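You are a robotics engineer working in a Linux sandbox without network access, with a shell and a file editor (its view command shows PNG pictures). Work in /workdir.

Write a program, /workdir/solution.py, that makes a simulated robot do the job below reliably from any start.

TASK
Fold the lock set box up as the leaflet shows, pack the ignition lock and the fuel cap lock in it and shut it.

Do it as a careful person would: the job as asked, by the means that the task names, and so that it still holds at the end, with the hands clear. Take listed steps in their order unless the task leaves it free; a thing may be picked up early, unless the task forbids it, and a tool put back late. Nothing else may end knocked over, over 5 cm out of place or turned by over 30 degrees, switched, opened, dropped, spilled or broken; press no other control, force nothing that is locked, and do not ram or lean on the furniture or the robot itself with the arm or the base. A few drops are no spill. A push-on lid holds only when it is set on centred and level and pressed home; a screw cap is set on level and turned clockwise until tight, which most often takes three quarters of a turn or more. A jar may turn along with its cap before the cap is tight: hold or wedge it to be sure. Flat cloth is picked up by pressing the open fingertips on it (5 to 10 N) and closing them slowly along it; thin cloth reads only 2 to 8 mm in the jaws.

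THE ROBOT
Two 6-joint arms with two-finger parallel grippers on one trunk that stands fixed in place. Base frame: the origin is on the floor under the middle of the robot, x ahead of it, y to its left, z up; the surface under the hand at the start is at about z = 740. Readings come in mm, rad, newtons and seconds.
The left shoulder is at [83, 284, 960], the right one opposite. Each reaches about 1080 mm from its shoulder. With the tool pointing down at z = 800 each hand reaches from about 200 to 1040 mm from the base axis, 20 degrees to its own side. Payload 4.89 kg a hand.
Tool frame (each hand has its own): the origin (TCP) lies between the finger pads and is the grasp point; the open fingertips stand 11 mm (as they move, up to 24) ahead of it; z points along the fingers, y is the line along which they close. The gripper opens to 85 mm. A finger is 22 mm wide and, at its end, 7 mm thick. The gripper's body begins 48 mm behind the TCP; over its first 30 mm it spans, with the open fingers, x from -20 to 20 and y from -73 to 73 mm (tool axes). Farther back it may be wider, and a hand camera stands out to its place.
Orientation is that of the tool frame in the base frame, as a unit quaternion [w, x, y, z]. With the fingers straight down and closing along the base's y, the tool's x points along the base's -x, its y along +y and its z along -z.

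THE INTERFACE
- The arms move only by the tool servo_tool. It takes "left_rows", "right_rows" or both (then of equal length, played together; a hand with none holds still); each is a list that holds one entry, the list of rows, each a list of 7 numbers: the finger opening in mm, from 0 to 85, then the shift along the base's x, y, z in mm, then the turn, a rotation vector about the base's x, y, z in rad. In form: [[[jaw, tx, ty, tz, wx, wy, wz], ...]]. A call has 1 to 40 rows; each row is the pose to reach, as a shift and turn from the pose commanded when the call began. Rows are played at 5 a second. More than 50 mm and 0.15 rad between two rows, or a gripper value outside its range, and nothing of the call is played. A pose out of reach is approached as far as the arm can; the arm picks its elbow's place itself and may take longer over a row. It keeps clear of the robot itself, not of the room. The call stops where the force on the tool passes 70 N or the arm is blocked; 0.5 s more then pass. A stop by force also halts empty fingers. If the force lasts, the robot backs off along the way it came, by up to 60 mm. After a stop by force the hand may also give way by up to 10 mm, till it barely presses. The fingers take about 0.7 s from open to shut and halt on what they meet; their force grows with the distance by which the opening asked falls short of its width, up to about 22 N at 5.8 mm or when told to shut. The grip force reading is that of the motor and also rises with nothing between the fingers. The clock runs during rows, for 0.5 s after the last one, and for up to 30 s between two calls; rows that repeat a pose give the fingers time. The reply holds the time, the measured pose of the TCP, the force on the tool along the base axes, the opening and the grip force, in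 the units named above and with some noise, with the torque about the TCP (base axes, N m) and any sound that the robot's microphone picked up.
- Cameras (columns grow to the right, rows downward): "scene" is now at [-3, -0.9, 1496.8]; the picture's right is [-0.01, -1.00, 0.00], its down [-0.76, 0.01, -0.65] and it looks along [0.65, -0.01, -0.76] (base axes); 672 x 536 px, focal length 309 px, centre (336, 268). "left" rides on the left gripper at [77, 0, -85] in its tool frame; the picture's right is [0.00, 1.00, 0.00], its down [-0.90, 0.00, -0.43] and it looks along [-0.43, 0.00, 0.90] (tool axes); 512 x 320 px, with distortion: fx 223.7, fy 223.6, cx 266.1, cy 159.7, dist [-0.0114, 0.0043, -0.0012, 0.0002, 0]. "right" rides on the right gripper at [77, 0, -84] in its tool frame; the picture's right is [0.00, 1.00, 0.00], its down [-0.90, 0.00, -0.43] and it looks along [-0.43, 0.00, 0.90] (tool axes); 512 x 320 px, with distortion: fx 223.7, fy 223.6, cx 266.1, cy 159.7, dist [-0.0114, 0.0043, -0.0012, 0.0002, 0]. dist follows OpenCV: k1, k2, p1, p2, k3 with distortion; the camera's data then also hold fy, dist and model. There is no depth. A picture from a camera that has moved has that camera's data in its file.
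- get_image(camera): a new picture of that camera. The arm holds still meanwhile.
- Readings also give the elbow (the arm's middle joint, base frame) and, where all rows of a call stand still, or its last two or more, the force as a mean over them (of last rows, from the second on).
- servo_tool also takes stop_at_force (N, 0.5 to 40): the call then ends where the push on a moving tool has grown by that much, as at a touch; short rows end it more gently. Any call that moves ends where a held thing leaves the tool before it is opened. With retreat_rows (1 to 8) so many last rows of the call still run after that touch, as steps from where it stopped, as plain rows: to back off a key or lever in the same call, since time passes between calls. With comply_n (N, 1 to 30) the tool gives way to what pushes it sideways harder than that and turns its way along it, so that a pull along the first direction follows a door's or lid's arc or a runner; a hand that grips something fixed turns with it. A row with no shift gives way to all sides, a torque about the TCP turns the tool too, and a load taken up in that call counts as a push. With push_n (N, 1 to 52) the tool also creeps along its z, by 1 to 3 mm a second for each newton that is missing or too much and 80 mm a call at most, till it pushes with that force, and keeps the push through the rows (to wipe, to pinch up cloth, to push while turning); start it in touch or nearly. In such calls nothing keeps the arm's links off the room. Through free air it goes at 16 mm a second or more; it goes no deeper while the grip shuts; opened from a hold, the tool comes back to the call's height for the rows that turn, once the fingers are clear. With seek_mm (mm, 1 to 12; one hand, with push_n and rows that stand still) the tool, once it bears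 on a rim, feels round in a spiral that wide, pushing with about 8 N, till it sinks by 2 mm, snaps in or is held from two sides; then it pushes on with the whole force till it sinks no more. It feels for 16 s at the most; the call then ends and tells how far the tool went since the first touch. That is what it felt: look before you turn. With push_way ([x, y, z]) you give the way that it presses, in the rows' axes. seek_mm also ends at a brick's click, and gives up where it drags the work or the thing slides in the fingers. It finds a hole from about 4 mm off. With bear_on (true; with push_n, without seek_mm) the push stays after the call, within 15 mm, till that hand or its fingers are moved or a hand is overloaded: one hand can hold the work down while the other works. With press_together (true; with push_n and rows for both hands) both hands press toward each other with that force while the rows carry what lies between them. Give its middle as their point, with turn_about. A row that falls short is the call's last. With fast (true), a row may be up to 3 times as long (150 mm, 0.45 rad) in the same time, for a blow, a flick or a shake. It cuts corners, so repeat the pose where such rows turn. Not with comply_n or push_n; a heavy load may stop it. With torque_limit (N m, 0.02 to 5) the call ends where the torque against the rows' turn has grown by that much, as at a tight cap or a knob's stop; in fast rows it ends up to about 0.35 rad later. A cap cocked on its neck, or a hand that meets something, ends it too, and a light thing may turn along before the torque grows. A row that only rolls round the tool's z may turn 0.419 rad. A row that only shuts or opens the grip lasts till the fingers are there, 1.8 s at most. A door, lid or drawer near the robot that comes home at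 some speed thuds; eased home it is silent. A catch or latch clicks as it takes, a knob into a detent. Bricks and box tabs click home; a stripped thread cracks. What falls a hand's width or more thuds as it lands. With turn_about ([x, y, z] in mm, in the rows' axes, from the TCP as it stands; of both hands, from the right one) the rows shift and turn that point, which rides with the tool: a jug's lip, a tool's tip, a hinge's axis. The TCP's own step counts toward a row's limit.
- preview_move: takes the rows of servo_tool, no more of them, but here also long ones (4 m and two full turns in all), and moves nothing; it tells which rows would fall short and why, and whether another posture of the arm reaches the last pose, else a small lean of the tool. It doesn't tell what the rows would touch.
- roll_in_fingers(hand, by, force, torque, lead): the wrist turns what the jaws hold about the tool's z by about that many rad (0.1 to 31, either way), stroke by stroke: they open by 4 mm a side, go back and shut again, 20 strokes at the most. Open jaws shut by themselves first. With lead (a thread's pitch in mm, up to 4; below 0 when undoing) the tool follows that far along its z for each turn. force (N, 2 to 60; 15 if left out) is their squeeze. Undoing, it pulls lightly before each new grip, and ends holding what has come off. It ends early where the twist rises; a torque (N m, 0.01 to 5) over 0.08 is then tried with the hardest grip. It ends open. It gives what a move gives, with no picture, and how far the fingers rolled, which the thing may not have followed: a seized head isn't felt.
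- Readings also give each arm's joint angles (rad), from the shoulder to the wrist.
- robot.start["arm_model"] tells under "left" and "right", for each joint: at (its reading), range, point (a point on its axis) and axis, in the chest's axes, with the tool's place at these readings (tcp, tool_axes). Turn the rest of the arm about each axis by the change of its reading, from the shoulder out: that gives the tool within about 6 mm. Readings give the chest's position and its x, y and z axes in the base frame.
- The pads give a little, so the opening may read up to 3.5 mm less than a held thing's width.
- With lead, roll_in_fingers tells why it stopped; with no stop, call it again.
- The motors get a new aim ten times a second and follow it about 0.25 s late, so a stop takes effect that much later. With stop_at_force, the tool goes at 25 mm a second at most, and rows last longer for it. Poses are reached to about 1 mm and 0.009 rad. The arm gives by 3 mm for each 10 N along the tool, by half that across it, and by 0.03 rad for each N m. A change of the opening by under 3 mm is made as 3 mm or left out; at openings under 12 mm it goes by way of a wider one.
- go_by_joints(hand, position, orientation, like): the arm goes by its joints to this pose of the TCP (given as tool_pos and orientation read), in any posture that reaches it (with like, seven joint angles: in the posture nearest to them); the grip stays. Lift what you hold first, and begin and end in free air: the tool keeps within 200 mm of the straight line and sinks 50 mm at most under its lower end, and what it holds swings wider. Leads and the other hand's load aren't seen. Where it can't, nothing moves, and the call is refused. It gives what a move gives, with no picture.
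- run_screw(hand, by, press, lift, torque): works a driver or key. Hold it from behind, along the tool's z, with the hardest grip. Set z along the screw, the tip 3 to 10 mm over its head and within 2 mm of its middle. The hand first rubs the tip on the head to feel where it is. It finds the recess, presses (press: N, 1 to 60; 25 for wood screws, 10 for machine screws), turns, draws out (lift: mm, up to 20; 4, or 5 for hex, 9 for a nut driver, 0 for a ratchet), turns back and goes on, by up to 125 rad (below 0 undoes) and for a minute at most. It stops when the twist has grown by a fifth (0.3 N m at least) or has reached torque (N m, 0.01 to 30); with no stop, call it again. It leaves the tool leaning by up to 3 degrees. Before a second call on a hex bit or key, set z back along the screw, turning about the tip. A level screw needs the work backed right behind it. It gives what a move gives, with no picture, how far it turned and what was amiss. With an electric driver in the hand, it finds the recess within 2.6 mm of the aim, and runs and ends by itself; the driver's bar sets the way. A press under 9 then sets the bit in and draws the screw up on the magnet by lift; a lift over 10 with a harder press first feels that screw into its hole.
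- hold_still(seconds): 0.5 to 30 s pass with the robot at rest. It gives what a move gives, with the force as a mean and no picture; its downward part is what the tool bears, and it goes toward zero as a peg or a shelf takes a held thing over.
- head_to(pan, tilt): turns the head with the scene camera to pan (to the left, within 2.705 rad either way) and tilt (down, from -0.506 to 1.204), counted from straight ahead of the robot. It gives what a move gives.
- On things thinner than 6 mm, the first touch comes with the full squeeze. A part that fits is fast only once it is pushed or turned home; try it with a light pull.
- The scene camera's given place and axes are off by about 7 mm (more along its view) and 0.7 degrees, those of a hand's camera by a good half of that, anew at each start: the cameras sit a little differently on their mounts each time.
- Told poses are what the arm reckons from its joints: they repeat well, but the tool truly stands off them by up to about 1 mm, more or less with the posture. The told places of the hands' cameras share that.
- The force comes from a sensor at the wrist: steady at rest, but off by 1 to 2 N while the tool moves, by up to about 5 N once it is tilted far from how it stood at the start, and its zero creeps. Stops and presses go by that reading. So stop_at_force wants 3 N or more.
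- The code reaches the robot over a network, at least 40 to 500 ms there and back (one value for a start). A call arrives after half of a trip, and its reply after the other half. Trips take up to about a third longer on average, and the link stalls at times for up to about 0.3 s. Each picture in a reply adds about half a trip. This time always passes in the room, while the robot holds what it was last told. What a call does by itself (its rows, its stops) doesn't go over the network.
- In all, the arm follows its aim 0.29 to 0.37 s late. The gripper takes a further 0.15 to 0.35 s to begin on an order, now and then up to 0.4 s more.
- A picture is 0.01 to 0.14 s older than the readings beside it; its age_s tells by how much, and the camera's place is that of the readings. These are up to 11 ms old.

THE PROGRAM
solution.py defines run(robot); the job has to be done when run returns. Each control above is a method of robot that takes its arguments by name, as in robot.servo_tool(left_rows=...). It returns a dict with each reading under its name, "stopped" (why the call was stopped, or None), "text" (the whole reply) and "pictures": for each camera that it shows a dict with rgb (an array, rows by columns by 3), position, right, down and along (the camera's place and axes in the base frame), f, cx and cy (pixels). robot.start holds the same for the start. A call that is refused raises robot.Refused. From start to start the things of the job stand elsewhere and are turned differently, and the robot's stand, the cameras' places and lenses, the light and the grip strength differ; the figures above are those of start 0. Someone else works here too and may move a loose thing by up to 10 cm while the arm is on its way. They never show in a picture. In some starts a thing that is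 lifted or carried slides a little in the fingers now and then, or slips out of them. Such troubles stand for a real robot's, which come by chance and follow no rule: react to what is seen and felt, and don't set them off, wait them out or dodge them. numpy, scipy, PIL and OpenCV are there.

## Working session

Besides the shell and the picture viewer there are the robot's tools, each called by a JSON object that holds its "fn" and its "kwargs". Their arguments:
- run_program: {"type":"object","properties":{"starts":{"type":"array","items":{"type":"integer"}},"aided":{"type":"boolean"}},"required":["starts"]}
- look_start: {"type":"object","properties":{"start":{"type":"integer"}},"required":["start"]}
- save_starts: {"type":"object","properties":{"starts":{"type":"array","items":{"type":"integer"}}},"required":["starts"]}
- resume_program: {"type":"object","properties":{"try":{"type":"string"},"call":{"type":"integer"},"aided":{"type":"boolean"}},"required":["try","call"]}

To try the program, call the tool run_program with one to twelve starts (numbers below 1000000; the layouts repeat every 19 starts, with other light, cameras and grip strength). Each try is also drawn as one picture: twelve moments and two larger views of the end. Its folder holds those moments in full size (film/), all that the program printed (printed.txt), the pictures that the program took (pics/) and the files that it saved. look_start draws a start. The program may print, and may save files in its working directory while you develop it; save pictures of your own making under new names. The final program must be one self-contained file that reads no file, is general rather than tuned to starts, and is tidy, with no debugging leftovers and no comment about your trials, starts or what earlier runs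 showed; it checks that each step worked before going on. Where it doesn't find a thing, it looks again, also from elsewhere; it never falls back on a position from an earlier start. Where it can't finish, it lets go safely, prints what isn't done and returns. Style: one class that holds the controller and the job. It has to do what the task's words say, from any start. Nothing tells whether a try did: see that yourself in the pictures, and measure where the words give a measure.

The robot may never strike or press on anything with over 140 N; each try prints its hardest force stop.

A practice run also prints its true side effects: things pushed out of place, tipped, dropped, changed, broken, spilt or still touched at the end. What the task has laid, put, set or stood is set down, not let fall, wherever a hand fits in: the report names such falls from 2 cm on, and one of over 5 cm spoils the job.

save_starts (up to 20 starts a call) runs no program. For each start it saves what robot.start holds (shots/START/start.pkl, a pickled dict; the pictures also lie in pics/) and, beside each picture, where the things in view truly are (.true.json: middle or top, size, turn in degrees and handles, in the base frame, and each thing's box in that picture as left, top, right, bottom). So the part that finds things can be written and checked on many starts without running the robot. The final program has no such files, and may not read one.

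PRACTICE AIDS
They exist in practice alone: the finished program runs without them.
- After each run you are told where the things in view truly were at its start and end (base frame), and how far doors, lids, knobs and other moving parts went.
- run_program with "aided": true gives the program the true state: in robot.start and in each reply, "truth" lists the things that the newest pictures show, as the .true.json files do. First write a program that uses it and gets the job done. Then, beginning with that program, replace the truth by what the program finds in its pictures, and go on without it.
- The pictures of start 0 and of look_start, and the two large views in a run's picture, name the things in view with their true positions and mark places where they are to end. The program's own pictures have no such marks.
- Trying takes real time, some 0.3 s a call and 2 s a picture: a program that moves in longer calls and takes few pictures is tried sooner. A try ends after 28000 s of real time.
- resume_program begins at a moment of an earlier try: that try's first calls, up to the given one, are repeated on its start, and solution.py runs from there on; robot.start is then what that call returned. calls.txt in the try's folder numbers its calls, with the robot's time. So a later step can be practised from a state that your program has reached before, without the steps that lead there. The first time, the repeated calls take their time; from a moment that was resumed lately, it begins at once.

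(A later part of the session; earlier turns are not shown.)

View /workdir/v/a.png

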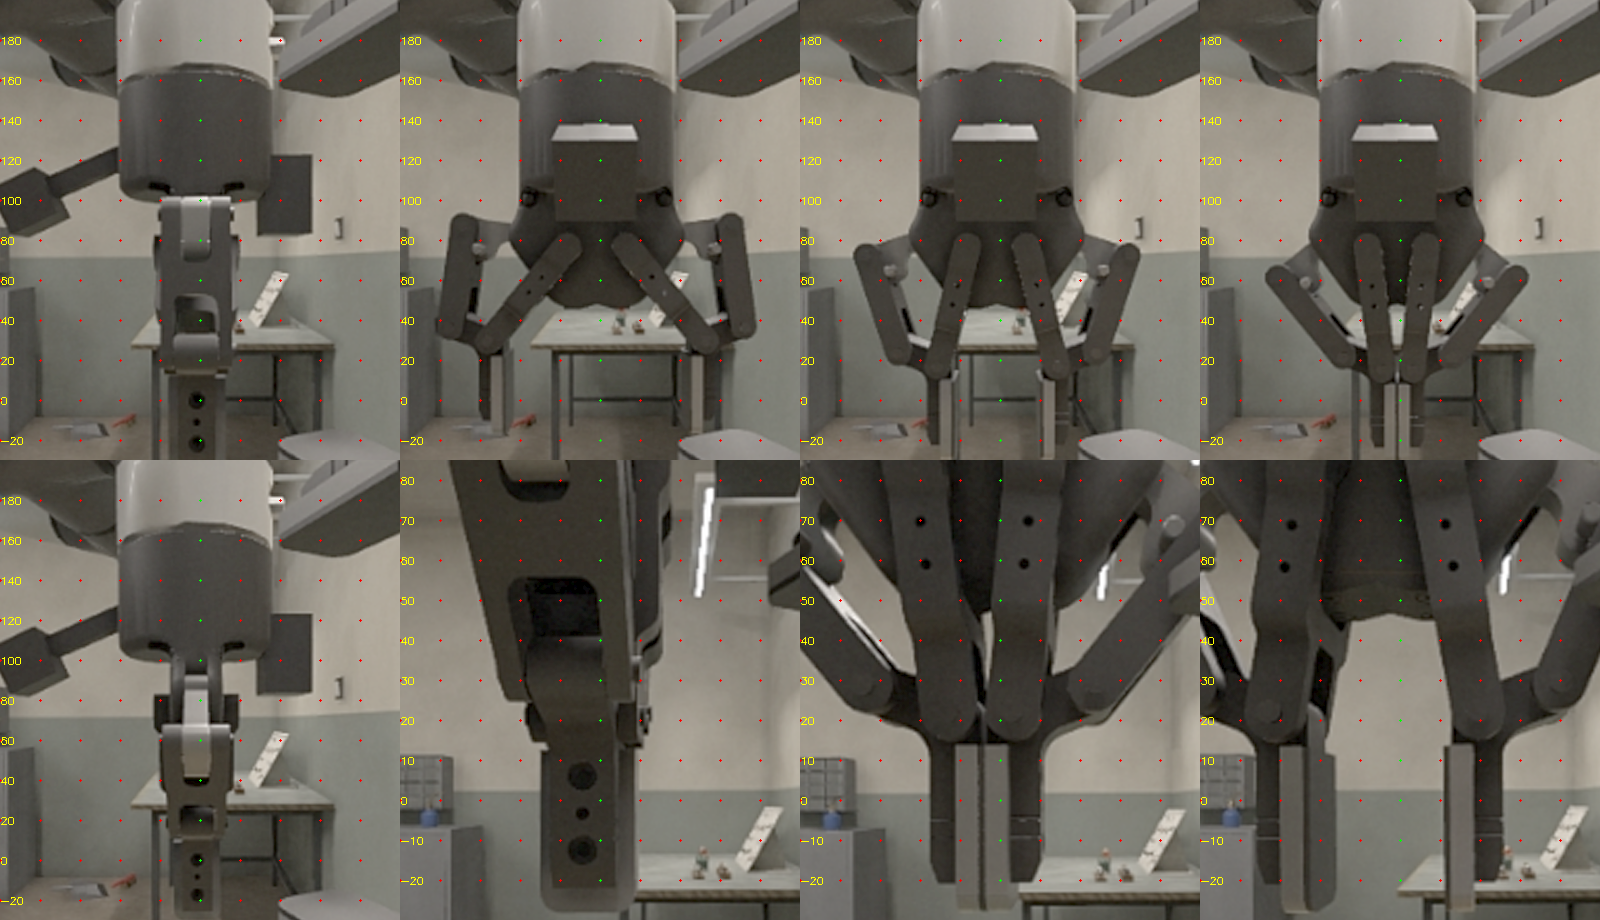

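```bash
cd /workdir; cat > dev/base.py <<'E'
import numpy as np, time, json
from scipy.spatial.transform import Rotation as Rot
np.set_printoptions(precision=1,suppress=True,linewidth=200)
LOG=open('log.txt','w')
def log(*a):
    print(*a,file=LOG); LOG.flush()
DOWN = np.array([[-1.,0,0],[0,1,0],[0,0,-1]])
X,Y,Z=np.eye(3)
def q2R(q): return Rot.from_quat([q[1],q[2],q[3],q[0]]).as_matrix()
def R2q(R):
    q=Rot.from_matrix(R).as_quat(); return [float(q[3]),float(q[0]),float(q[1]),float(q[2])]
def rot(ax,deg): return Rot.from_rotvec(np.asarray(ax,float)/np.linalg.norm(ax)*np.radians(deg)).as_matrix()
def rv(R): return Rot.from_matrix(R).as_rotvec()
def ex(w): return Rot.from_rotvec(w).as_matrix()
def tiplen(j): return -33.2+np.sqrt(57.5**2-(j/2-5.5)**2)
def sd(a): return np.sin(np.radians(a))
def cd(a): return np.cos(np.radians(a))
SHORT={'left side':'Ls','right side':'Rs','left front ear':'Lf','right front ear':'Rf','left back ear':'Lb','right back ear':'Rb','front wall':'F','wall top':'T','inner wall':'I','back wall':'B','lid':'Lid','left lid wing':'Lw','right lid wing':'Rw','lid flap':'Fl'}
class Bot:
    def __init__(s,robot):
        s.r=robot; s.last=robot.start
        s.p={};s.R={};s.jaw={}; s.n=0
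        for h in('left','right'):
            s.sync(h); s.jaw[h]=min(85.,s.last[h+'_gripper_width'])
            if s.jaw[h]<4: s.jaw[h]=0.
        s.c=np.zeros(3); s.B=np.eye(3)
    def things(s): return {t['name']:t for t in s.last.get('truth',[])}
    def frame(s):
        t=s.things(); b=t['lock set box']; c=np.array(b['centre'][:2]); a=np.radians(b['yaw'])
        B=rot(Z,b['yaw']); 
        ref={'left side':(-91.5,0),'right side':(91.5,0),'front wall':(0,-69),'back wall':(0,69)}
        if abs(t.get('lock set box back wall',{}).get('now',9))<2: ref['lid']=(0,117.1); 
        if abs(t.get('lock set box back wall',{}).get('now',9))<2 and abs(t.get('lock set box lid',{}).get('now',9))<2: ref['lid flap']=(0,245.1); 
        A=[(0,0)];Q=[c]
        for k,v in ref.items():
            if 'lock set box '+k in t: A.append(v);Q.append(t['lock set box '+k]['pivot'][:2])
        A=np.array(A,float)@[1,1j];Q=np.array(Q)@[1,1j]
        if len(A)>2: a=np.angle(np.sum((Q-Q.mean())*np.conj(A-A.mean())))
        c=Q.mean()-A.mean()*np.exp(1j*a)
        return np.array([c.real,c.imag,740.]),rot(Z,np.degrees(a))
    def setframe(s): s.c,s.B=s.frame()
    def sync(s,h):
        s.p[h]=np.array(s.last[h+'_tool_pos'],float); s.R[h]=q2R(s.last[h+'_orientation'])
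    def state(s,tag=''):
        r=s.last; o=f"{s.n} {tag}"
        for h in ('left','right'):
            R=q2R(r[h+'_orientation']); p=np.array(r[h+'_tool_pos'])+R[:,2]*tiplen(r[h+'_gripper_width'])
            o+=f" {h[0]}{s.B.T@(p-s.c)} F{s.B.T@np.array(r.get(h+'_mean force',r[h+'_contact_force']))} w{r[h+'_gripper_width']:.0f}"
        t=s.things()
        if 'lock set box' in t:
            c,B=s.frame(); d=s.B.T@(c-s.c)
            o+=f" box({d[0]:.0f},{d[1]:.0f},{np.degrees(rv(s.B.T@B)[2]):.0f},t{t['lock set box']['tilt']})"
        o+=' '+' '.join(f"{SHORT[k[13:]]}={v['now']:.0f}" for k,v in sorted(t.items()) if abs(v.get('now',0))>.5)
        if r.get('stopped'): o+=' STOP '+r['stopped'][:110]
        for l in r['text'].split('\n'):
            if any(w in l for w in('sound','heard','click','short','microphone')): o+=' | '+l[:150]
        log(o)
    def call(s,name,tag='',**kw):
        r=getattr(s.r,name)(**kw); s.n+=1
        if 'left_tool_pos' in r: s.last=r; s.state(tag)
        elif 'truth' in r: s.last['truth']=r['truth']
        return r
    def pic(s,cam): return s.call('get_image',camera=cam)
    def move(s,paths,step=40,turn=0.13,tag='',**kw):
        """paths: hand -> list of (tcp,R,jaw) in base frame, equal lengths"""
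        rows={h:[] for h in paths}; cur={h:(s.p[h],s.R[h],s.jaw[h]) for h in paths}
        for k in range(len(next(iter(paths.values())))):
            n=1
            for h in paths:
                p,R,j=paths[h][k]; n=max(n,int(np.ceil(np.linalg.norm(p-cur[h][0])/step)),int(np.ceil(np.linalg.norm(rv(R@cur[h][1].T))/turn)))
            for h in paths:
                p,R,j=paths[h][k]; p0,R0,j0=cur[h]; w=rv(R@R0.T)
                rows[h]+=[(p0+(p-p0)*(i+1)/n,ex(w*(i+1)/n)@R0,j) for i in range(n)]; cur[h]=(p,R,j)
        N=len(next(iter(rows.values())))
        a=0
        while a<N:
            m=min(40,N-a)
            for h in rows:
                for i in range(m):
                    if np.linalg.norm(rv(rows[h][a+i][1]@s.R[h].T))>2.6: m=i; break
            arg={h+'_rows':[[[float(j)]+[float(x) for x in p-s.p[h]]+[float(x) for x in rv(R@s.R[h].T)] for p,R,j in rows[h][a:a+m]]] for h in rows}
            r=s.call('servo_tool',tag,**arg,**kw); a+=m
            for h in rows: s.p[h],s.R[h],s.jaw[h]=rows[h][a-1]
            if r['stopped'] or 'push_n' in kw or 'comply_n' in kw:
                for h in rows: s.sync(h)
            if r['stopped']: break
        return r
    def P(s,tip,R,jaw=0,off=(0,0,0)):
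        """box-frame tip pose -> base tcp pose; off: tool-frame point relative to the tip middle"""
        Rw=s.B@R
        return (s.c+s.B@np.asarray(tip,float)-Rw@(np.array([0,0,tiplen(jaw)])+off),Rw,jaw)
    def go(s,h,*poses,**kw): return s.move({h:list(poses)},**kw)
    def shift(s,h,d,jaw=None,**kw): return s.go(h,(s.p[h]+s.B@np.asarray(d,float),s.R[h],s.jaw[h] if jaw is None else jaw),**kw)
def tool(xdir,lean=0,leandir=0):
    """fingers down, tool x (camera side) toward azimuth xdir; the hand leans by lean toward azimuth leandir (degrees)"""
    return rot([-sd(leandir),cd(leandir),0],lean)@rot(Z,xdir-180)@DOWN
E
cat > dev/exp.py <<'E'
def run(robot):
    b=Bot(robot); b.setframe(); b.state()
    RL=tool(-90,30,180); RR=tool(0)
    b.move({'left':[b.P((-60,0,120),RL)],'right':[b.P((160,0,120),RR)]})
    b.move({'left':[b.P((0,0,15),RL)],'right':[b.P((160,0,10),RR)]})
    b.shift('left',(0,0,-15),stop_at_force=4,step=2)
    b.shift('left',(0,0,-4))
    b.shift('right',(0,0,-15),stop_at_force=3,step=2)
    b.shift('right',(0,0,.7))
    b.shift('right',(-15,0,0),stop_at_force=3,step=1)
    b.pic('right');b.pic('left');b.pic('scene')
    b.shift('right',(-.8,0,0))
    R=48.5
    for a in range(3,31,3):
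        b.shift('right',(R*(cd(a)-cd(a-3)),0,R*(sd(a)-sd(a-3))))
    b.pic('right');b.pic('left')
    for i in range(8): b.shift('right',(-3,0,0))
    b.pic('right');b.pic('left')
    b.shift('right',(30,0,0))
    b.call('hold_still',seconds=5)
E
cat dev/base.py dev/exp.py > solution.py
```

```text
(no output)
```

{"fn": "run_program", "kwargs": {"starts": [1], "aided": true}}

```text
start 1: the program ran to its end; ended at 38 s after 35 calls; force stops 0; side effects: set box is still touched; picture: runs/004_start1/film.png
truly, at the start (base frame, mm): lock set box middle [601.0, -63.0, 741.0], turned -109.0 degrees; ignition lock middle [723.0, -364.0, 757.0], turned -163.0 degrees; lock set box inside top [603.0, -64.0, 743.0], turned -109.0 degrees; fuel cap lock middle [694.0, 106.0, 756.0], turned -8.0 degrees; lock set box left side middle [640.0, 46.0, 741.0], turned to 0.0 degrees (shut 90.0, open 0.0); lock set box left front ear middle [550.0, 77.0, 741.0], turned to -0.0 degrees (shut 90.0, open 0.0); lock set box left back ear middle [727.0, 15.0, 741.0], turned to 0.0 degrees (shut 90.0, open 0.0); lock set box right back ear middle [650.0, -203.0, 741.0], turned to 0.0 degrees (shut 90.0, open 0.0); lock set box right lid wing middle [740.0, -224.0, 741.0], turned to 0.0 degrees (shut 90.0, open 0.0); lock set box right side middle [563.0, -173.0, 741.0], turned to 0.0 degrees (shut 90.0, open 0.0); lock set box front wall middle [513.0, -33.0, 741.0], turned to -0.0 degrees (shut 90.0, open 0.0); lock set box wall top middle [487.0, -23.0, 741.0], turned to -0.0 degrees (shut 90.0, open 0.0); lock set box inner wall middle [462.0, -14.0, 741.0], turned to -0.0 degrees (shut 90.0, open 0.0); lock set box back wall middle [689.0, -94.0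, 741.0], turned to -0.0 degrees (shut 90.0, open 0.0); lock set box left lid wing middle [810.0, -26.0, 741.0], turned to 0.0 degrees (shut 90.0, open 0.0); lock set box right front ear middle [473.0, -141.0, 741.0], turned to -0.0 degrees (shut 90.0, open 0.0)
truly, at the end (base frame, mm): lock set box middle [602.0, -62.0, 741.0], turned -109.0 degrees; ignition lock middle [723.0, -364.0, 757.0], turned -163.0 degrees; lock set box inside top [603.0, -62.0, 743.0], turned -109.0 degrees; fuel cap lock middle [694.0, 106.0, 756.0], turned -8.0 degrees; lock set box right side middle [564.0, -171.0, 742.0], turned to 0.0 degrees (shut 90.0, open 0.0); lock set box front wall middle [514.0, -31.0, 741.0], turned to -0.0 degrees (shut 90.0, open 0.0); lock set box back wall middle [690.0, -93.0, 741.0], turned to 0.0 degrees (shut 90.0, open 0.0); lock set box left side middle [640.0, 47.0, 742.0], turned to 0.0 degrees (shut 90.0, open 0.0); lock set box right back ear middle [651.0, -201.0, 742.0], turned to 0.0 degrees (shut 90.0, open 0.0); lock set box right front ear middle [474.0, -139.0, 742.0], turned to 0.0 degrees (shut 90.0, open 0.0); lock set box wall top middle [488.0, -22.0, 741.0], turned to -0.0 degrees (shut 90.0, open 0.0); lock set box left front ear middle [550.0, 79.0, 742.0], turned to -0.0 degrees (shut 90.0, open 0.0); lock set box inner wall middle [463.0, -13.0, 741.0], turned to 0.0 degrees (shut 90.0, open 0.0); lock set box lid middle [773.0, -122.0, 741.0], turned to -0.0 degrees (shut 90.0, open 0.0); lock set box right lid wing middle [741.0, -222.0, 741.0], turned to 0.0 degrees (shut 90.0, open 0.0); lock set box left lid wing middle [810.0, -24.0, 741.0], turned to 0.0 degrees (shut 90.0, open 0.0)
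truly, parts that move: lock set box left side turns from 90 (shut) to 0 (open) degrees: 0 at the start, 0 to 0 on the way, 0 at the end; lock set box left front ear turns from 90 (shut) to 0 (open) degrees: -0 at the start, -0 to -0 on the way, -0 at the end; lock set box left back ear turns from 90 (shut) to 0 (open) degrees: 0 at the start, 0 to 0 on the way, 0 at the end; lock set box right back ear turns from 90 (shut) to 0 (open) degrees: 0 at the start, 0 to 0 on the way, 0 at the end; lock set box right lid wing turns from 90 (shut) to 0 (open) degrees: 0 at the start, 0 to 0 on the way, 0 at the end; lock set box right side turns from 90 (shut) to 0 (open) degrees: 0 at the start, 0 to 0 on the way, 0 at the end; lock set box front wall turns from 90 (shut) to 0 (open) degrees: -0 at the start, -0 to -0 on the way, -0 at the end; lock set box wall top turns from 90 (shut) to 0 (open) degrees: -0 at the start, -0 to -0 on the way, -0 at the end
```

```bash
cd /workdir; cat $(ls -d runs/* | tail -1)/log.txt
```

```text
0  l[-197.4  -42.   318.6] F[0. 0. 0.] w85 r[329.6 109.4 292.1] F[0. 0. 0.] w85 box(0,0,0,t0) 
1  l[-60.1   0.2 120.1] F[ 0.6 -0.6 -0.6] w0 r[160.7  -0.3 119.3] F[-0.3  0.1  0.2] w0 box(0,0,0,t0) 
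2  l[ 0.5  0.  15.4] F[ 0.6 -0.6 -0.7] w0 r[160.6   0.2  10. ] F[-0.1 -0.6  0.5] w0 box(-0,0,0,t0) 
3  l[ 0.1 -0.4  4.3] F[1.3 0.1 0.8] w0 r[160.6   0.3  10.2] F[-0.3 -0.4  0.4] w0 box(-0,0,0,t0)  STOP stopped in row 8 (left hand): the force on the tool changed by as much as was asked; the commanded pose now li
4  l[ 0.3 -0.2  3.7] F[ 1.2 -2.2  7.4] w0 r[160.5   0.1  10.3] F[-0.2 -0.5  0.4] w0 box(-0,0,0,t0) 
5  l[ 0.1 -0.2  4.1] F[ 1.6 -0.3  1.4] w0 r[160.2  -0.1  -0. ] F[-0.5 -0.2  0.5] w0 box(-0,0,0,t0)  STOP stopped in row 8 (right hand): the force on the tool changed by as much as was asked; the commanded pose now l
6  l[ 0.1 -0.2  4.1] F[ 1.6 -0.1  1.5] w0 r[160.1  -0.   -0. ] F[-0.3 -0.3  0.4] w0 box(-0,0,0,t0) 
7  l[-0.5 -0.3  4.5] F[ 0.7 -0.3  0.1] w0 r[149.3   0.2   0.2] F[ 0.1 -0.5 -0.4] w0 box(-2,0,-0,t0)  STOP stopped in row 14 (right hand): the force on the tool changed by as much as was asked; the commanded pose now 
11  l[-0.3 -0.2  4.6] F[ 1.4 -0.6 -0.5] w0 r[148.7   0.2   0.2] F[0.3 0.2 0.1] w0 box(-2,0,-0,t0) 
12  l[-0.3 -0.2  4.6] F[ 1.  -0.4 -0.4] w0 r[148.5   0.2   3.5] F[-0.3 -0.1 -0.4] w0 box(-2,0,-0,t0) 
13  l[-0.3 -0.2  4.6] F[ 1.  -0.5 -0.5] w0 r[148.4   0.2   5.5] F[-0.3 -0.4 -0.4] w0 box(-2,0,-0,t0) 
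14  l[-0.3 -0.2  4.6] F[ 1.1 -0.  -0.4] w0 r[148.2   0.4   7.4] F[-0.4 -0.4 -0.6] w0 box(-2,0,-0,t0) 
15  l[-0.3 -0.2  4.6] F[ 1.  -0.6 -0.3] w0 r[147.5   0.2  10.5] F[-0.9  0.5 -0.5] w0 box(-2,0,-0,t0) 
16  l[-0.3 -0.2  4.6] F[ 1.2 -0.4 -0.5] w0 r[147.6   0.2  12.6] F[-0.3 -0.2 -0.1] w0 box(-2,0,-0,t0) 
17  l[-0.3 -0.2  4.6] F[ 1.2 -0.4 -0.4] w0 r[146.3  -0.2  15.5] F[-0.6  0.3 -1. ] w0 box(-2,0,-0,t0) 
18  l[-0.3 -0.2  4.6] F[ 0.9 -0.7 -0.5] w0 r[144.9   0.7  17.6] F[-1.  -0.2 -0.6] w0 box(-2,0,-0,t0) 
19  l[-0.3 -0.2  4.6] F[ 1.4 -0.6 -0.5] w0 r[144.2   0.2  19.7] F[-0.9  0.1 -0.3] w0 box(-2,0,-0,t0) 
20  l[-0.3 -0.2  4.6] F[ 1.5 -0.6 -0.6] w0 r[143.3   0.2  22. ] F[ 0.3  0.  -0.1] w0 box(-2,0,-0,t0) 
21  l[-0.3 -0.2  4.6] F[ 1.  -0.4 -0.5] w0 r[142.3   0.6  24.5] F[-0.6 -0.  -0.3] w0 box(-2,0,-0,t0) 
24  l[-0.3 -0.2  4.6] F[ 1.1 -0.5 -0.5] w0 r[139.2  -0.2  24.9] F[-0.5 -0.4  0.1] w0 box(-2,0,-0,t0) 
25  l[-0.3 -0.2  4.6] F[ 0.8 -0.7 -0.4] w0 r[135.9   0.1  24.8] F[-0.5 -0.1  0.5] w0 box(-2,0,-0,t0) 
26  l[-0.3 -0.2  4.6] F[ 1.1 -0.7 -0.5] w0 r[133.7   0.7  24.7] F[-0.5 -0.2  0.4] w0 box(-2,0,-0,t0) 
27  l[-0.3 -0.2  4.6] F[ 1.1 -0.5 -0.5] w0 r[130.7  -0.   24.7] F[-0.3 -0.3  0. ] w0 box(-2,0,-0,t0) 
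28  l[-0.3 -0.2  4.6] F[ 1.2 -0.5 -0.8] w0 r[127.4   0.4  24.6] F[-0.6 -0.  -0.5] w0 box(-2,0,-0,t0) 
29  l[-0.3 -0.2  4.6] F[ 1.  -0.8 -0.5] w0 r[124.    0.8  25. ] F[-0.3 -0.1  0.2] w0 box(-2,0,-0,t0) 
30  l[-0.3 -0.2  4.6] F[ 1.2 -0.4 -0.3] w0 r[121.3   0.6  24.9] F[-0.3 -0.5 -0.3] w0 box(-2,0,-0,t0) 
31  l[-0.3 -0.2  4.6] F[ 1.  -0.3 -0.5] w0 r[118.2   0.5  24.7] F[-0.2 -0.3  0. ] w0 box(-2,0,-0,t0) 
34  l[-0.5 -0.3  4.6] F[ 1.3 -0.4 -0.7] w0 r[148.3   0.2  24.8] F[-0.4 -0.   0.1] w0 box(-2,0,-0,t0) 
35  l[-0.5 -0.3  4.6] F[ 1.1 -0.4 -0.4] w0 r[148.4   0.2  24.7] F[-0.8 -0.   0.1] w0 box(-2,0,-0,t0) 
```

```bash
cd /workdir; cat > dev/exp.py <<'E'
def run(robot):
    b=Bot(robot); b.setframe(); b.state()
    RL=tool(-90,30,180); RR=tool(0)
    b.move({'left':[b.P((-60,0,120),RL)],'right':[b.P((160,0,120),RR)]})
    b.move({'left':[b.P((0,0,15),RL)],'right':[b.P((160,0,10),RR)]})
    b.move({'left':[b.P((0,0,-3),RL)],'right':[b.P((154,0,.5),RR)]},step=4)
    for i in range(8):
        r=b.shift('right',(-1,0,0))
        if (b.B.T@r['right_contact_force'])[0]>4: break
    b.pic('right');b.pic('left');b.pic('scene')
    R=48.5
    for a in range(3,31,3):
        b.shift('right',(R*(cd(a)-cd(a-3)),0,R*(sd(a)-sd(a-3))))
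    b.pic('right');b.pic('left')
    for i in range(8): b.shift('right',(-6,0,0))
    b.pic('right');b.pic('left')
    b.shift('right',(60,0,0))
    b.call('hold_still',seconds=5)
E
cat dev/base.py dev/exp.py > solution.py
```

```text
(no output)
```

{"fn": "run_program", "kwargs": {"starts": [1], "aided": true}}

```text
start 1: the program ran to its end; ended at 36 s after 37 calls; force stops 0; side effects: set box is still touched; picture: runs/005_start1/film.png
truly, at the start (base frame, mm): lock set box middle [601.0, -63.0, 741.0], turned -109.0 degrees; ignition lock middle [723.0, -364.0, 757.0], turned -163.0 degrees; lock set box inside top [603.0, -64.0, 743.0], turned -109.0 degrees; fuel cap lock middle [694.0, 106.0, 756.0], turned -8.0 degrees; lock set box left side middle [640.0, 46.0, 741.0], turned to 0.0 degrees (shut 90.0, open 0.0); lock set box left front ear middle [550.0, 77.0, 741.0], turned to -0.0 degrees (shut 90.0, open 0.0); lock set box left back ear middle [727.0, 15.0, 741.0], turned to 0.0 degrees (shut 90.0, open 0.0); lock set box right back ear middle [650.0, -203.0, 741.0], turned to 0.0 degrees (shut 90.0, open 0.0); lock set box right lid wing middle [740.0, -224.0, 741.0], turned to 0.0 degrees (shut 90.0, open 0.0); lock set box right side middle [563.0, -173.0, 741.0], turned to 0.0 degrees (shut 90.0, open 0.0); lock set box front wall middle [513.0, -33.0, 741.0], turned to -0.0 degrees (shut 90.0, open 0.0); lock set box wall top middle [487.0, -23.0, 741.0], turned to -0.0 degrees (shut 90.0, open 0.0); lock set box inner wall middle [462.0, -14.0, 741.0], turned to -0.0 degrees (shut 90.0, open 0.0); lock set box back wall middle [689.0, -94.0, 741.0], turned to -0.0 degrees (shut 90.0, open 0.0); lock set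 box left lid wing middle [810.0, -26.0, 741.0], turned to 0.0 degrees (shut 90.0, open 0.0); lock set box right front ear middle [473.0, -141.0, 741.0], turned to -0.0 degrees (shut 90.0, open 0.0)
truly, at the end (base frame, mm): lock set box middle [602.0, -63.0, 741.0], turned -109.0 degrees; ignition lock middle [723.0, -364.0, 757.0], turned -163.0 degrees; lock set box inside top [604.0, -64.0, 743.0], turned -109.0 degrees; fuel cap lock middle [694.0, 106.0, 756.0], turned -8.0 degrees; lock set box right side middle [564.0, -172.0, 741.0], turned to 0.0 degrees (shut 90.0, open 0.0); lock set box front wall middle [514.0, -32.0, 741.0], turned to -0.0 degrees (shut 90.0, open 0.0); lock set box back wall middle [690.0, -94.0, 741.0], turned to 0.0 degrees (shut 90.0, open 0.0); lock set box left side middle [640.0, 46.0, 741.0], turned to 0.0 degrees (shut 90.0, open 0.0); lock set box right back ear middle [651.0, -203.0, 741.0], turned to 0.0 degrees (shut 90.0, open 0.0); lock set box right front ear middle [474.0, -141.0, 742.0], turned to -0.0 degrees (shut 90.0, open 0.0); lock set box wall top middle [488.0, -23.0, 742.0], turned to -0.0 degrees (shut 90.0, open 0.0); lock set box left front ear middle [551.0, 77.0, 742.0], turned to -0.0 degrees (shut 90.0, open 0.0); lock set box inner wall middle [463.0, -14.0, 742.0], turned to -0.0 degrees (shut 90.0, open 0.0); lock set box lid middle [773.0, -123.0, 741.0], turned to -0.0 degrees (shut 90.0, open 0.0); lock set box right lid wing middle [741.0, -223.0, 742.0], turned to -0.0 degrees (shut 90.0, open 0.0); lock set box left lid wing middle [811.0, -25.0, 741.0], turned to 0.0 degrees (shut 90.0, open 0.0)
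truly, parts that move: lock set box left side turns from 90 (shut) to 0 (open) degrees: 0 at the start, 0 to 0 on the way, 0 at the end; lock set box left front ear turns from 90 (shut) to 0 (open) degrees: -0 at the start, -0 to -0 on the way, -0 at the end; lock set box left back ear turns from 90 (shut) to 0 (open) degrees: 0 at the start, 0 to 0 on the way, 0 at the end; lock set box right back ear turns from 90 (shut) to 0 (open) degrees: 0 at the start, 0 to 0 on the way, 0 at the end; lock set box right lid wing turns from 90 (shut) to 0 (open) degrees: 0 at the start, 0 to 0 on the way, -0 at the end; lock set box right side turns from 90 (shut) to 0 (open) degrees: 0 at the start, 0 to 11.7 on the way, 0 at the end; lock set box front wall turns from 90 (shut) to 0 (open) degrees: -0 at the start, -0 to -0 on the way, -0 at the end; lock set box wall top turns from 90 (shut) to 0 (open) degrees: -0 at the start, -0 to -0 on the way, -0 at the end
```

```bash
cd /workdir; cat $(ls -d runs/* | tail -1)/log.txt
```

```text
0  l[-197.4  -42.   318.6] F[0. 0. 0.] w85 r[329.6 109.4 292.1] F[0. 0. 0.] w85 box(0,0,0,t0) 
1  l[-60.1   0.2 120.1] F[ 0.6 -0.6 -0.6] w0 r[160.7  -0.3 119.3] F[-0.3  0.1  0.2] w0 box(0,0,0,t0) 
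2  l[ 0.5  0.  15.4] F[ 0.6 -0.6 -0.7] w0 r[160.6   0.2  10. ] F[-0.1 -0.6  0.5] w0 box(-0,0,0,t0) 
3  l[ 0.2 -0.4  3.1] F[ 0.2 -4.6 14.2] w0 r[154.   -0.6   1.1] F[-0.4  0.1  0.5] w0 box(-0,0,0,t0) 
4  l[ 0.3 -0.4  3.1] F[ 0.5 -4.6 14.3] w0 r[153.1  -0.4   0.3] F[-0.2 -0.3  0. ] w0 box(-0,0,0,t0) 
5  l[ 0.2 -0.3  3.1] F[ 0.8 -4.7 14.1] w0 r[152.4  -0.9   0.7] F[ 0.4 -0.5  0.2] w0 box(-0,0,0,t0) 
6  l[ 0.2 -0.3  3.1] F[ 0.6 -4.5 14.2] w0 r[151.2  -0.6   1. ] F[ 0.5 -0.2  0.2] w0 box(0,0,0,t0) 
7  l[ 0.3 -0.3  3.1] F[ 0.8 -4.5 14.3] w0 r[151.2  -0.6   1. ] F[ 0.4 -0.2  0.3] w0 box(0,0,0,t0) 
8  l[ 0.3 -0.3  3.2] F[ 0.6 -4.4 13.7] w0 r[150.4  -0.6   0.6] F[ 3.3 -1.7  1.9] w0 box(0,0,0,t0) 
9  l[ 0.2 -0.2  3.2] F[ 0.4 -4.1 13.8] w0 r[150.4  -0.5   0.6] F[ 3.4 -1.   1.8] w0 box(0,0,0,t0) 
10  l[-0.  -0.1  3.2] F[ 0.1 -4.2 13.7] w0 r[150.2  -0.3   0.6] F[ 5.5 -0.7  1. ] w0 box(-0,0,-0,t0) 
14  l[-0.   0.   3.2] F[ 0.1 -4.  13.4] w0 r[149.7  -0.4   2.5] F[ 5.   1.4 -1.2] w0 box(-0,0,-0,t0) Rs=2
15  l[-0.3  0.3  3.3] F[-0.4 -3.6 13.5] w0 r[149.6   0.1   5.4] F[ 5.2  0.1 -1.7] w0 box(-0,1,-0,t0) Rs=6
16  l[-0.3  0.3  3.3] F[-0.8 -3.4 13.6] w0 r[149.3   0.    7.8] F[ 5.1  0.4 -2. ] w0 box(-0,1,-0,t0) Rs=8
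17  l[-0.3  0.2  3.4] F[-0.5 -3.5 13.7] w0 r[148.8  -0.2  10. ] F[ 4.5  0.1 -2.3] w0 box(-0,1,-0,t0) Rs=9
18  l[-0.6  0.4  3.3] F[-1.2 -3.1 13.5] w0 r[148.   -0.1  12.4] F[ 6.1  0.2 -1.8] w0 box(-1,1,-0,t0) Rs=12
19  l[-0.6  0.6  3.3] F[-0.7 -2.7 13.1] w0 r[144.7  -0.1  15.4] F[-0.3 -0.4 -0.5] w0 box(-1,1,-0,t0) 
20  l[-0.6  0.6  3.3] F[-0.7 -2.6 13.2] w0 r[144.7  -0.1  17.7] F[-0.1  0.4 -0.6] w0 box(-1,1,-0,t0) 
21  l[-0.6  0.6  3.3] F[-1.  -2.7 13.2] w0 r[143.9  -0.7  20. ] F[ 0.1 -0.3 -0.6] w0 box(-1,1,-0,t0) 
22  l[-0.6  0.6  3.3] F[-0.9 -2.9 13.2] w0 r[142.6  -0.3  22.4] F[-0.4 -0.  -0.6] w0 box(-1,1,-0,t0) 
23  l[-0.5  0.6  3.3] F[-0.9 -2.9 13.3] w0 r[141.8  -0.6  24.5] F[-0.1 -0.  -0.5] w0 box(-1,1,-0,t0) 
26  l[-0.5  0.6  3.3] F[-0.7 -2.9 13. ] w0 r[135.   -0.5  24.6] F[-0.1 -0.3  0.3] w0 box(-1,1,-0,t0) 
27  l[-0.5  0.6  3.3] F[-1.  -2.6 13.3] w0 r[129.4  -0.8  25.1] F[ 0.   0.2 -0.1] w0 box(-1,1,-0,t0) 
28  l[-0.5  0.5  3.3] F[-0.4 -2.6 13. ] w0 r[122.7  -0.5  24.7] F[ 0.  -0.1  0.1] w0 box(-1,1,-0,t0) 
29  l[-0.5  0.6  3.3] F[-0.5 -2.5 13.2] w0 r[117.   -0.5  24.9] F[-0.3 -0.1  0.1] w0 box(-1,1,-0,t0) 
30  l[-0.5  0.6  3.3] F[-0.6 -2.4 13.3] w0 r[110.9  -0.9  24.3] F[ 0.3 -0.3 -0.3] w0 box(-1,1,-0,t0) 
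31  l[-0.5  0.6  3.3] F[-0.6 -2.8 13.5] w0 r[105.2  -0.6  24.3] F[ 0.1 -0.3 -0.5] w0 box(-1,1,-0,t0) 
32  l[-0.5  0.6  3.3] F[-0.6 -2.4 13.2] w0 r[99.2 -0.5 24.9] F[-0.6  0.1 -0.3] w0 box(-1,1,-0,t0) 
33  l[-0.5  0.6  3.3] F[-0.4 -2.5 13.2] w0 r[92.7 -0.1 24.5] F[-0.3 -0.2  0. ] w0 box(-1,1,-0,t0) 
36  l[-0.4  0.6  3.3] F[-1.6 -2.5 13.4] w0 r[152.9  -0.1  24.2] F[-0.1 -0.4 -0.1] w0 box(-1,1,-0,t0) 
37  l[-0.5  0.7  3.3] F[-0.4 -2.4 13.2] w0 r[152.8  -0.3  24.4] F[-0.3 -0.2 -0.4] w0 box(-1,1,-0,t0) 
```

```bash
cd /workdir; cat > dev/exp.py <<'E'
def run(robot):
    b=Bot(robot); b.setframe(); b.state()
    RL=tool(-90,30,180); RR=tool(0)
    b.move({'left':[b.P((-60,0,120),RL)],'right':[b.P((160,0,120),RR)]})
    b.move({'left':[b.P((0,0,15),RL)],'right':[b.P((160,0,10),RR)]})
    b.move({'left':[b.P((0,0,-7),RL)],'right':[b.P((154,0,0),RR)]},step=4)
    def E(a,r,dz=0): return b.P((91.5+r*cd(a),0,1.5+r*sd(a)-1.5*cd(a)-dz),RR,off=(-11,0,0))
    b.go('right',E(0,42),step=2)
    b.pic('right')
    for a0 in (0,15,30,45):
        b.go('right',*[E(a0+a,42) for a in (5,10,15)])
    b.go('right',E(55,55),E(45,62),step=3)
    b.call('hold_still',seconds=2)
    b.call('hold_still',seconds=10)
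    b.pic('right');b.pic('left')
    b.go('right',E(10,62))
    for a in range(30,140,10):
        b.go('right',E(a,48.5,12))
    b.go('right',E(120,48.5,12),E(100,48.5,12),E(80,48.5,12),E(60,55,12))
    b.call('hold_still',seconds=2)
    b.call('hold_still',seconds=10)
    b.call('hold_still',seconds=30)
    b.pic('right');b.pic('left')
E
cat dev/base.py dev/exp.py > solution.py
```

```text
(no output)
```

{"fn": "run_program", "kwargs": {"starts": [1], "aided": true}}

```text
start 1: the program ran to its end; ended at 85 s after 32 calls; force stops 0; side effects: set box is still touched; picture: runs/006_start1/film.png
truly, at the start (base frame, mm): lock set box middle [601.0, -63.0, 741.0], turned -109.0 degrees; ignition lock middle [723.0, -364.0, 757.0], turned -163.0 degrees; lock set box inside top [603.0, -64.0, 743.0], turned -109.0 degrees; fuel cap lock middle [694.0, 106.0, 756.0], turned -8.0 degrees; lock set box left side middle [640.0, 46.0, 741.0], turned to 0.0 degrees (shut 90.0, open 0.0); lock set box left front ear middle [550.0, 77.0, 741.0], turned to -0.0 degrees (shut 90.0, open 0.0); lock set box left back ear middle [727.0, 15.0, 741.0], turned to 0.0 degrees (shut 90.0, open 0.0); lock set box right back ear middle [650.0, -203.0, 741.0], turned to 0.0 degrees (shut 90.0, open 0.0); lock set box right lid wing middle [740.0, -224.0, 741.0], turned to 0.0 degrees (shut 90.0, open 0.0); lock set box right side middle [563.0, -173.0, 741.0], turned to 0.0 degrees (shut 90.0, open 0.0); lock set box front wall middle [513.0, -33.0, 741.0], turned to -0.0 degrees (shut 90.0, open 0.0); lock set box wall top middle [487.0, -23.0, 741.0], turned to -0.0 degrees (shut 90.0, open 0.0); lock set box inner wall middle [462.0, -14.0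, 741.0], turned to -0.0 degrees (shut 90.0, open 0.0); lock set box back wall middle [689.0, -94.0, 741.0], turned to -0.0 degrees (shut 90.0, open 0.0); lock set box left lid wing middle [810.0, -26.0, 741.0], turned to 0.0 degrees (shut 90.0, open 0.0); lock set box right front ear middle [473.0, -141.0, 741.0], turned to -0.0 degrees (shut 90.0, open 0.0)
truly, at the end (base frame, mm): lock set box middle [603.0, -63.0, 741.0], turned -109.0 degrees; ignition lock middle [723.0, -364.0, 757.0], turned -163.0 degrees; lock set box inside top [605.0, -63.0, 743.0], turned -109.0 degrees; fuel cap lock middle [694.0, 106.0, 756.0], turned -8.0 degrees; lock set box right side middle [570.0, -157.0, 764.0], turned to 68.9 degrees (shut 90.0, open 0.0); lock set box front wall middle [515.0, -32.0, 741.0], turned to 0.0 degrees (shut 90.0, open 0.0); lock set box back wall middle [691.0, -94.0, 741.0], turned to 0.1 degrees (shut 90.0, open 0.0); lock set box right front ear middle [480.0, -126.0, 764.0], turned to -0.8 degrees (shut 90.0, open 0.0); lock set box right back ear middle [657.0, -188.0, 764.0], turned to -0.8 degrees (shut 90.0, open 0.0); lock set box left side middle [642.0, 46.0, 742.0], turned to 0.1 degrees (shut 90.0, open 0.0); lock set box wall top middle [489.0, -22.0, 742.0], turned to -0.0 degrees (shut 90.0, open 0.0); lock set box left front ear middle [552.0, 78.0, 742.0], turned to -0.0 degrees (shut 90.0, open 0.0); lock set box inner wall middle [464.0, -13.0, 742.0], turned to -0.0 degrees (shut 90.0, open 0.0); lock set box lid middle [774.0, -123.0, 742.0], turned to -0.1 degrees (shut 90.0, open 0.0); lock set box right lid wing middle [742.0, -223.0, 742.0], turned to 0.0 degrees (shut 90.0, open 0.0); lock set box left lid wing middle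 [812.0, -25.0, 742.0], turned to -0.0 degrees (shut 90.0, open 0.0)
truly, parts that move: lock set box left side turns from 90 (shut) to 0 (open) degrees: 0 at the start, 0 to 0.1 on the way, 0.1 at the end; lock set box left front ear turns from 90 (shut) to 0 (open) degrees: -0 at the start, -0 to -0 on the way, -0 at the end; lock set box left back ear turns from 90 (shut) to 0 (open) degrees: 0 at the start, 0 to 0.1 on the way, 0.1 at the end; lock set box right back ear turns from 90 (shut) to 0 (open) degrees: 0 at the start, -3.8 to 0 on the way, -0.8 at the end; lock set box right lid wing turns from 90 (shut) to 0 (open) degrees: 0 at the start, 0 to 0 on the way, 0 at the end; lock set box right side turns from 90 (shut) to 0 (open) degrees: 0 at the start, 0 to 136.9 on the way, 68.9 at the end; lock set box front wall turns from 90 (shut) to 0 (open) degrees: -0 at the start, -0 to -0 on the way, 0 at the end; lock set box wall top turns from 90 (shut) to 0 (open) degrees: -0 at the start, -0 to -0 on the way, -0 at the end
```

```bash
cd /workdir; cat $(ls -d runs/* | tail -1)/log.txt
```

```text
0  l[-197.4  -42.   318.6] F[0. 0. 0.] w85 r[329.6 109.4 292.1] F[0. 0. 0.] w85 box(0,0,0,t0) 
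1  l[-59.7  -0.  119.9] F[ 0.4 -0.9 -0.6] w0 r[159.9   0.3 119.7] F[-0.3 -0.1  0.3] w0 box(0,0,0,t0) 
2  l[ 0.3 -0.2 15.6] F[ 1.   0.  -0.6] w0 r[160.8  -0.5   9.8] F[-1.  -0.2 -0.1] w0 box(-0,0,0,t0) 
3  l[-0.1 -0.1  3.2] F[ 0.8 -7.1 21.8] w0 r[154.3  -0.2  -0. ] F[-0.8 -0.3  0.8] w0 box(-0,0,0,t0) 
4  l[-0.8  0.4  2.9] F[-2.1 -5.6 21. ] w0 r[149.3  -0.2   0.2] F[11.7  1.1  0.1] w0 box(-1,1,-0,t0) 
6  l[-1.3  0.7  2.9] F[-3.1 -5.2 21. ] w0 r[147.6  -0.2  10.5] F[11.1  2.  -2.2] w0 box(-2,1,-0,t0) Rs=12
7  l[-1.5  0.7  2.9] F[-3.8 -5.  21. ] w0 r[144.1   0.1  20.8] F[13.1  1.5  1.1] w0 box(-2,1,-0,t0) Rs=26
8  l[-1.9  0.8  2.8] F[-3.7 -4.8 20.9] w0 r[136.4   0.1  32.2] F[12.1  0.2  5. ] w0 box(-2,1,-0,t0) Rs=42
9  l[-2.   0.8  2.8] F[-3.5 -4.3 20.7] w0 r[126.7   0.   41.1] F[10.6 -1.8 10.4] w0 box(-2,1,-0,t0) Rs=58
10  l[-1.9  0.9  2.8] F[-3.2 -4.5 21.1] w0 r[145.9  -0.7  44.8] F[-0.9  0.  -0.2] w0 box(-2,1,-0,t0) Rs=26
11  l[-1.8  0.9  2.8] F[-3.2 -4.5 21. ] w0 r[146.3  -0.2  44.6] F[-0.8  0.1  0.1] w0 box(-2,1,-0,t0) Rs=26
12  l[-1.6  1.1  2.8] F[-2.8 -4.1 20.9] w0 r[146.4  -0.2  44.6] F[-0.9  0.1  0.3] w0 box(-2,1,-0,t0) Rs=26
15  l[-1.6  1.1  2.8] F[-2.7 -4.2 21.2] w0 r[163.4  -0.6  11.4] F[-0.5  0.3 -0.6] w0 box(-2,1,-0,t0) Rs=26
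16  l[-1.5  1.2  2.8] F[-2.7 -3.9 20.7] w0 r[144.5  -0.7  12.8] F[ 0.   1.1 -0.1] w0 box(-2,1,-0,t0) Rs=26
17  l[-1.5  1.2  2.8] F[-2.5 -3.8 20.6] w0 r[140.8  -0.6  19.6] F[ 2.7 -0.   0.2] w0 box(-2,1,-0,t0) Rs=35
18  l[-1.5  1.2  2.8] F[-2.3 -3.5 20.4] w0 r[134.9  -0.5  26.4] F[ 3.7 -0.7  0.3] w0 box(-2,1,-0,t0) Rs=46
19  l[-1.5  1.2  2.8] F[-2.4 -3.6 20.4] w0 r[128.9  -0.7  31.9] F[ 5.3 -0.6  2. ] w0 box(-2,1,-0,t0) Rs=56
20  l[-1.5  1.2  2.8] F[-2.3 -3.2 20.3] w0 r[120.7  -0.2  35.5] F[ 3.8 -0.2  1.3] w0 box(-2,1,-0,t0) Rs=67
21  l[-1.5  1.2  2.8] F[-2.5 -3.8 20.7] w0 r[111.9  -0.3  37.8] F[3.  0.8 0.2] w0 box(-2,1,-0,t0) Rs=78
22  l[-1.5  1.2  2.8] F[-2.1 -3.4 20.6] w0 r[103.9  -0.2  38.7] F[2.5 1.2 1. ] w0 box(-2,1,-0,t0) Rs=88
23  l[-1.6  1.3  2.8] F[-2.7 -3.4 20.4] w0 r[94.9 -0.4 38.1] F[ 3.5 -0.1 -0.6] w0 box(-2,1,-0,t0) Rs=101
24  l[-1.6  1.3  2.8] F[-2.1 -3.6 20.7] w0 r[87.1 -0.2 36. ] F[3.  0.7 0.2] w0 box(-2,1,-0,t0) Rs=114
25  l[-1.6  1.3  2.8] F[-2.1 -3.5 20.6] w0 r[79.2 -0.2 33.5] F[3.2 0.4 0.3] w0 box(-2,1,-0,t0) Rs=126
26  l[-1.5  1.3  2.8] F[-2.1 -3.3 20.6] w0 r[73.3 -0.2 28.8] F[6.  0.2 4.3] w0 box(-2,1,-0,t0) Rb=-4 Rf=-4 Rs=137
27  l[-1.5  1.3  2.8] F[-2.8 -4.  20.8] w0 r[130.8  -1.   36.9] F[-0.3 -0.5 -0.4] w0 box(-2,1,-0,t0) Rb=-1 Rf=-1 Rs=69
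28  l[-1.5  1.3  2.8] F[-2.3 -3.3 20.6] w0 r[130.6  -0.9  37. ] F[-0.6 -0.7 -0.5] w0 box(-2,1,-0,t0) Rb=-1 Rf=-1 Rs=69
29  l[-1.2  1.3  2.9] F[-2.  -3.1 20.5] w0 r[130.6  -0.9  37. ] F[-0.6 -0.7 -0.5] w0 box(-1,1,-0,t0) Rb=-1 Rf=-1 Rs=69
30  l[-0.9  1.6  2.9] F[-1.4 -2.5 20.4] w0 r[130.7  -0.8  37. ] F[-0.7 -0.7 -0.5] w0 box(-1,1,-0,t0) Rb=-1 Rf=-1 Rs=69
```

```bash
cd /workdir; cat > dev/exp.py <<'E'
def run(robot):
    b=Bot(robot); b.setframe(); b.state()
    RL=tool(-90,30,180); RR=tool(0)
    b.move({'left':[b.P((-60,0,120),RL)],'right':[b.P((160,0,120),RR)]})
    for u0,v0,L in ((91.5,0,48.5),(87,200,40)):
        def E(a,r,dz=0): return b.P((u0+r*cd(a),v0,1.5+r*sd(a)-1.5*cd(a)-dz),RR,off=(-11,0,0))
        def G(a):
            if a<=90: return b.P((u0+L*cd(a)+1.5*sd(a),v0,1.5+L*sd(a)-12),RR,off=(-11,0,0))
            r=L-12
            return b.P((u0+r*cd(a)+1.5*sd(a),v0,1.5+r*sd(a)-1.5*cd(a)),RR,off=(-11,0,0))
        b.move({'left':[b.P((-20,v0,15),RL)],'right':[b.P((u0+L+20,v0,10),RR)]})
        b.move({'left':[b.P((-20,v0,-7),RL)],'right':[b.P((u0+L+14,v0,0),RR)]},step=4)
        b.go('right',E(0,L-7),step=2)
        b.go('right',*[E(a,L-7) for a in range(5,61,5)])
        b.go('right',E(55,L+6),E(45,L+14),E(10,L+14),step=5,tag='rel')
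        b.go('right',*[G(a) for a in range(30,91,10)])
        for top,wait in ((120,0),(120,0),(120,10),(150,0),(165,0),(178,0),(178,5)):
            b.go('right',*[G(a) for a in list(range(60,top,10))+[top]],tag='fold')
            if wait: b.call('hold_still',seconds=wait)
            b.go('right',*[G(a) for a in list(range(top,40,-10))],tag='rel')
        b.pic('right')
        b.move({'left':[b.P((-20,v0,90),RL)],'right':[b.P((u0+L+20,v0,90),RR)]})
        b.move({'left':[b.P((-20,200,90),RL)],'right':[b.P((u0+L+20,200,90),RR)]})
        b.pic('scene');b.pic('right')
E
cat dev/base.py dev/exp.py > solution.py
```

```text
(no output)
```

{"fn": "run_program", "kwargs": {"starts": [1], "aided": true}}

```text
start 1: the program ran to its end; ended at 146 s after 55 calls; force stops 0; side effects: none; picture: runs/007_start1/film.png
truly, at the start (base frame, mm): lock set box middle [601.0, -63.0, 741.0], turned -109.0 degrees; ignition lock middle [723.0, -364.0, 757.0], turned -163.0 degrees; lock set box inside top [603.0, -64.0, 743.0], turned -109.0 degrees; fuel cap lock middle [694.0, 106.0, 756.0], turned -8.0 degrees; lock set box left side middle [640.0, 46.0, 741.0], turned to 0.0 degrees (shut 90.0, open 0.0); lock set box left front ear middle [550.0, 77.0, 741.0], turned to -0.0 degrees (shut 90.0, open 0.0); lock set box left back ear middle [727.0, 15.0, 741.0], turned to 0.0 degrees (shut 90.0, open 0.0); lock set box right back ear middle [650.0, -203.0, 741.0], turned to 0.0 degrees (shut 90.0, open 0.0); lock set box right lid wing middle [740.0, -224.0, 741.0], turned to 0.0 degrees (shut 90.0, open 0.0); lock set box right side middle [563.0, -173.0, 741.0], turned to 0.0 degrees (shut 90.0, open 0.0); lock set box front wall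 middle [513.0, -33.0, 741.0], turned to -0.0 degrees (shut 90.0, open 0.0); lock set box wall top middle [487.0, -23.0, 741.0], turned to -0.0 degrees (shut 90.0, open 0.0); lock set box inner wall middle [462.0, -14.0, 741.0], turned to -0.0 degrees (shut 90.0, open 0.0); lock set box back wall middle [689.0, -94.0, 741.0], turned to -0.0 degrees (shut 90.0, open 0.0); lock set box left lid wing middle [810.0, -26.0, 741.0], turned to 0.0 degrees (shut 90.0, open 0.0); lock set box right front ear middle [473.0, -141.0, 741.0], turned to -0.0 degrees (shut 90.0, open 0.0)
truly, at the end (base frame, mm): lock set box middle [604.0, -60.0, 742.0], turned -110.0 degrees; ignition lock middle [723.0, -364.0, 757.0], turned -163.0 degrees; lock set box inside top [606.0, -61.0, 743.0], turned -110.0 degrees; fuel cap lock middle [694.0, 106.0, 756.0], turned -8.0 degrees; lock set box lid middle [775.0, -121.0, 742.0], turned to 0.0 degrees (shut 90.0, open 0.0); lock set box right lid wing middle [750.0, -201.0, 759.0], turned to 102.0 degrees (shut 90.0, open 0.0); lock set box lid flap middle [854.0, -149.0, 742.0], turned to 0.3 degrees (shut 90.0, open 0.0); lock set box left lid wing middle [813.0, -23.0, 742.0], turned to 0.1 degrees (shut 90.0, open 0.0); lock set box right back ear middle [648.0, -191.0, 767.0], turned to -44.3 degrees (shut 90.0, open 0.0); lock set box back wall middle [692.0, -92.0, 742.0], turned to -0.0 degrees (shut 90.0, open 0.0); lock set box left back ear middle [730.0, 17.0, 742.0], turned to 0.1 degrees (shut 90.0, open 0.0); leaflet middle [1029.0, -80.0, 873.0], turned -90.0 degrees; lock set box right side middle [574.0, -145.0, 766.0], turned to 95.4 degrees (shut 90.0, open 0.0); lock set box left side middle [643.0, 49.0, 742.0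], turned to 0.1 degrees (shut 90.0, open 0.0); lock set box right front ear middle [486.0, -135.0, 767.0], turned to -44.3 degrees (shut 90.0, open 0.0); lock set box front wall middle [516.0, -29.0, 742.0], turned to 0.0 degrees (shut 90.0, open 0.0)
truly, parts that move: lock set box left side turns from 90 (shut) to 0 (open) degrees: 0 at the start, 0 to 0.1 on the way, 0.1 at the end; lock set box left front ear turns from 90 (shut) to 0 (open) degrees: -0 at the start, -0 to -0 on the way, 0 at the end; lock set box left back ear turns from 90 (shut) to 0 (open) degrees: 0 at the start, 0 to 0.1 on the way, 0.1 at the end; lock set box right back ear turns from 90 (shut) to 0 (open) degrees: 0 at the start, -78.9 to 0.1 on the way, -44.3 at the end; lock set box right lid wing turns from 90 (shut) to 0 (open) degrees: 0 at the start, 0 to 172 on the way, 102 at the end; lock set box right side turns from 90 (shut) to 0 (open) degrees: 0 at the start, 0 to 161.2 on the way, 95.4 at the end; lock set box front wall turns from 90 (shut) to 0 (open) degrees: -0 at the start, -0 to -0 on the way, 0 at the end; lock set box wall top turns from 90 (shut) to 0 (open) degrees: -0 at the start, -0 to -0 on the way, -0 at the end
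```

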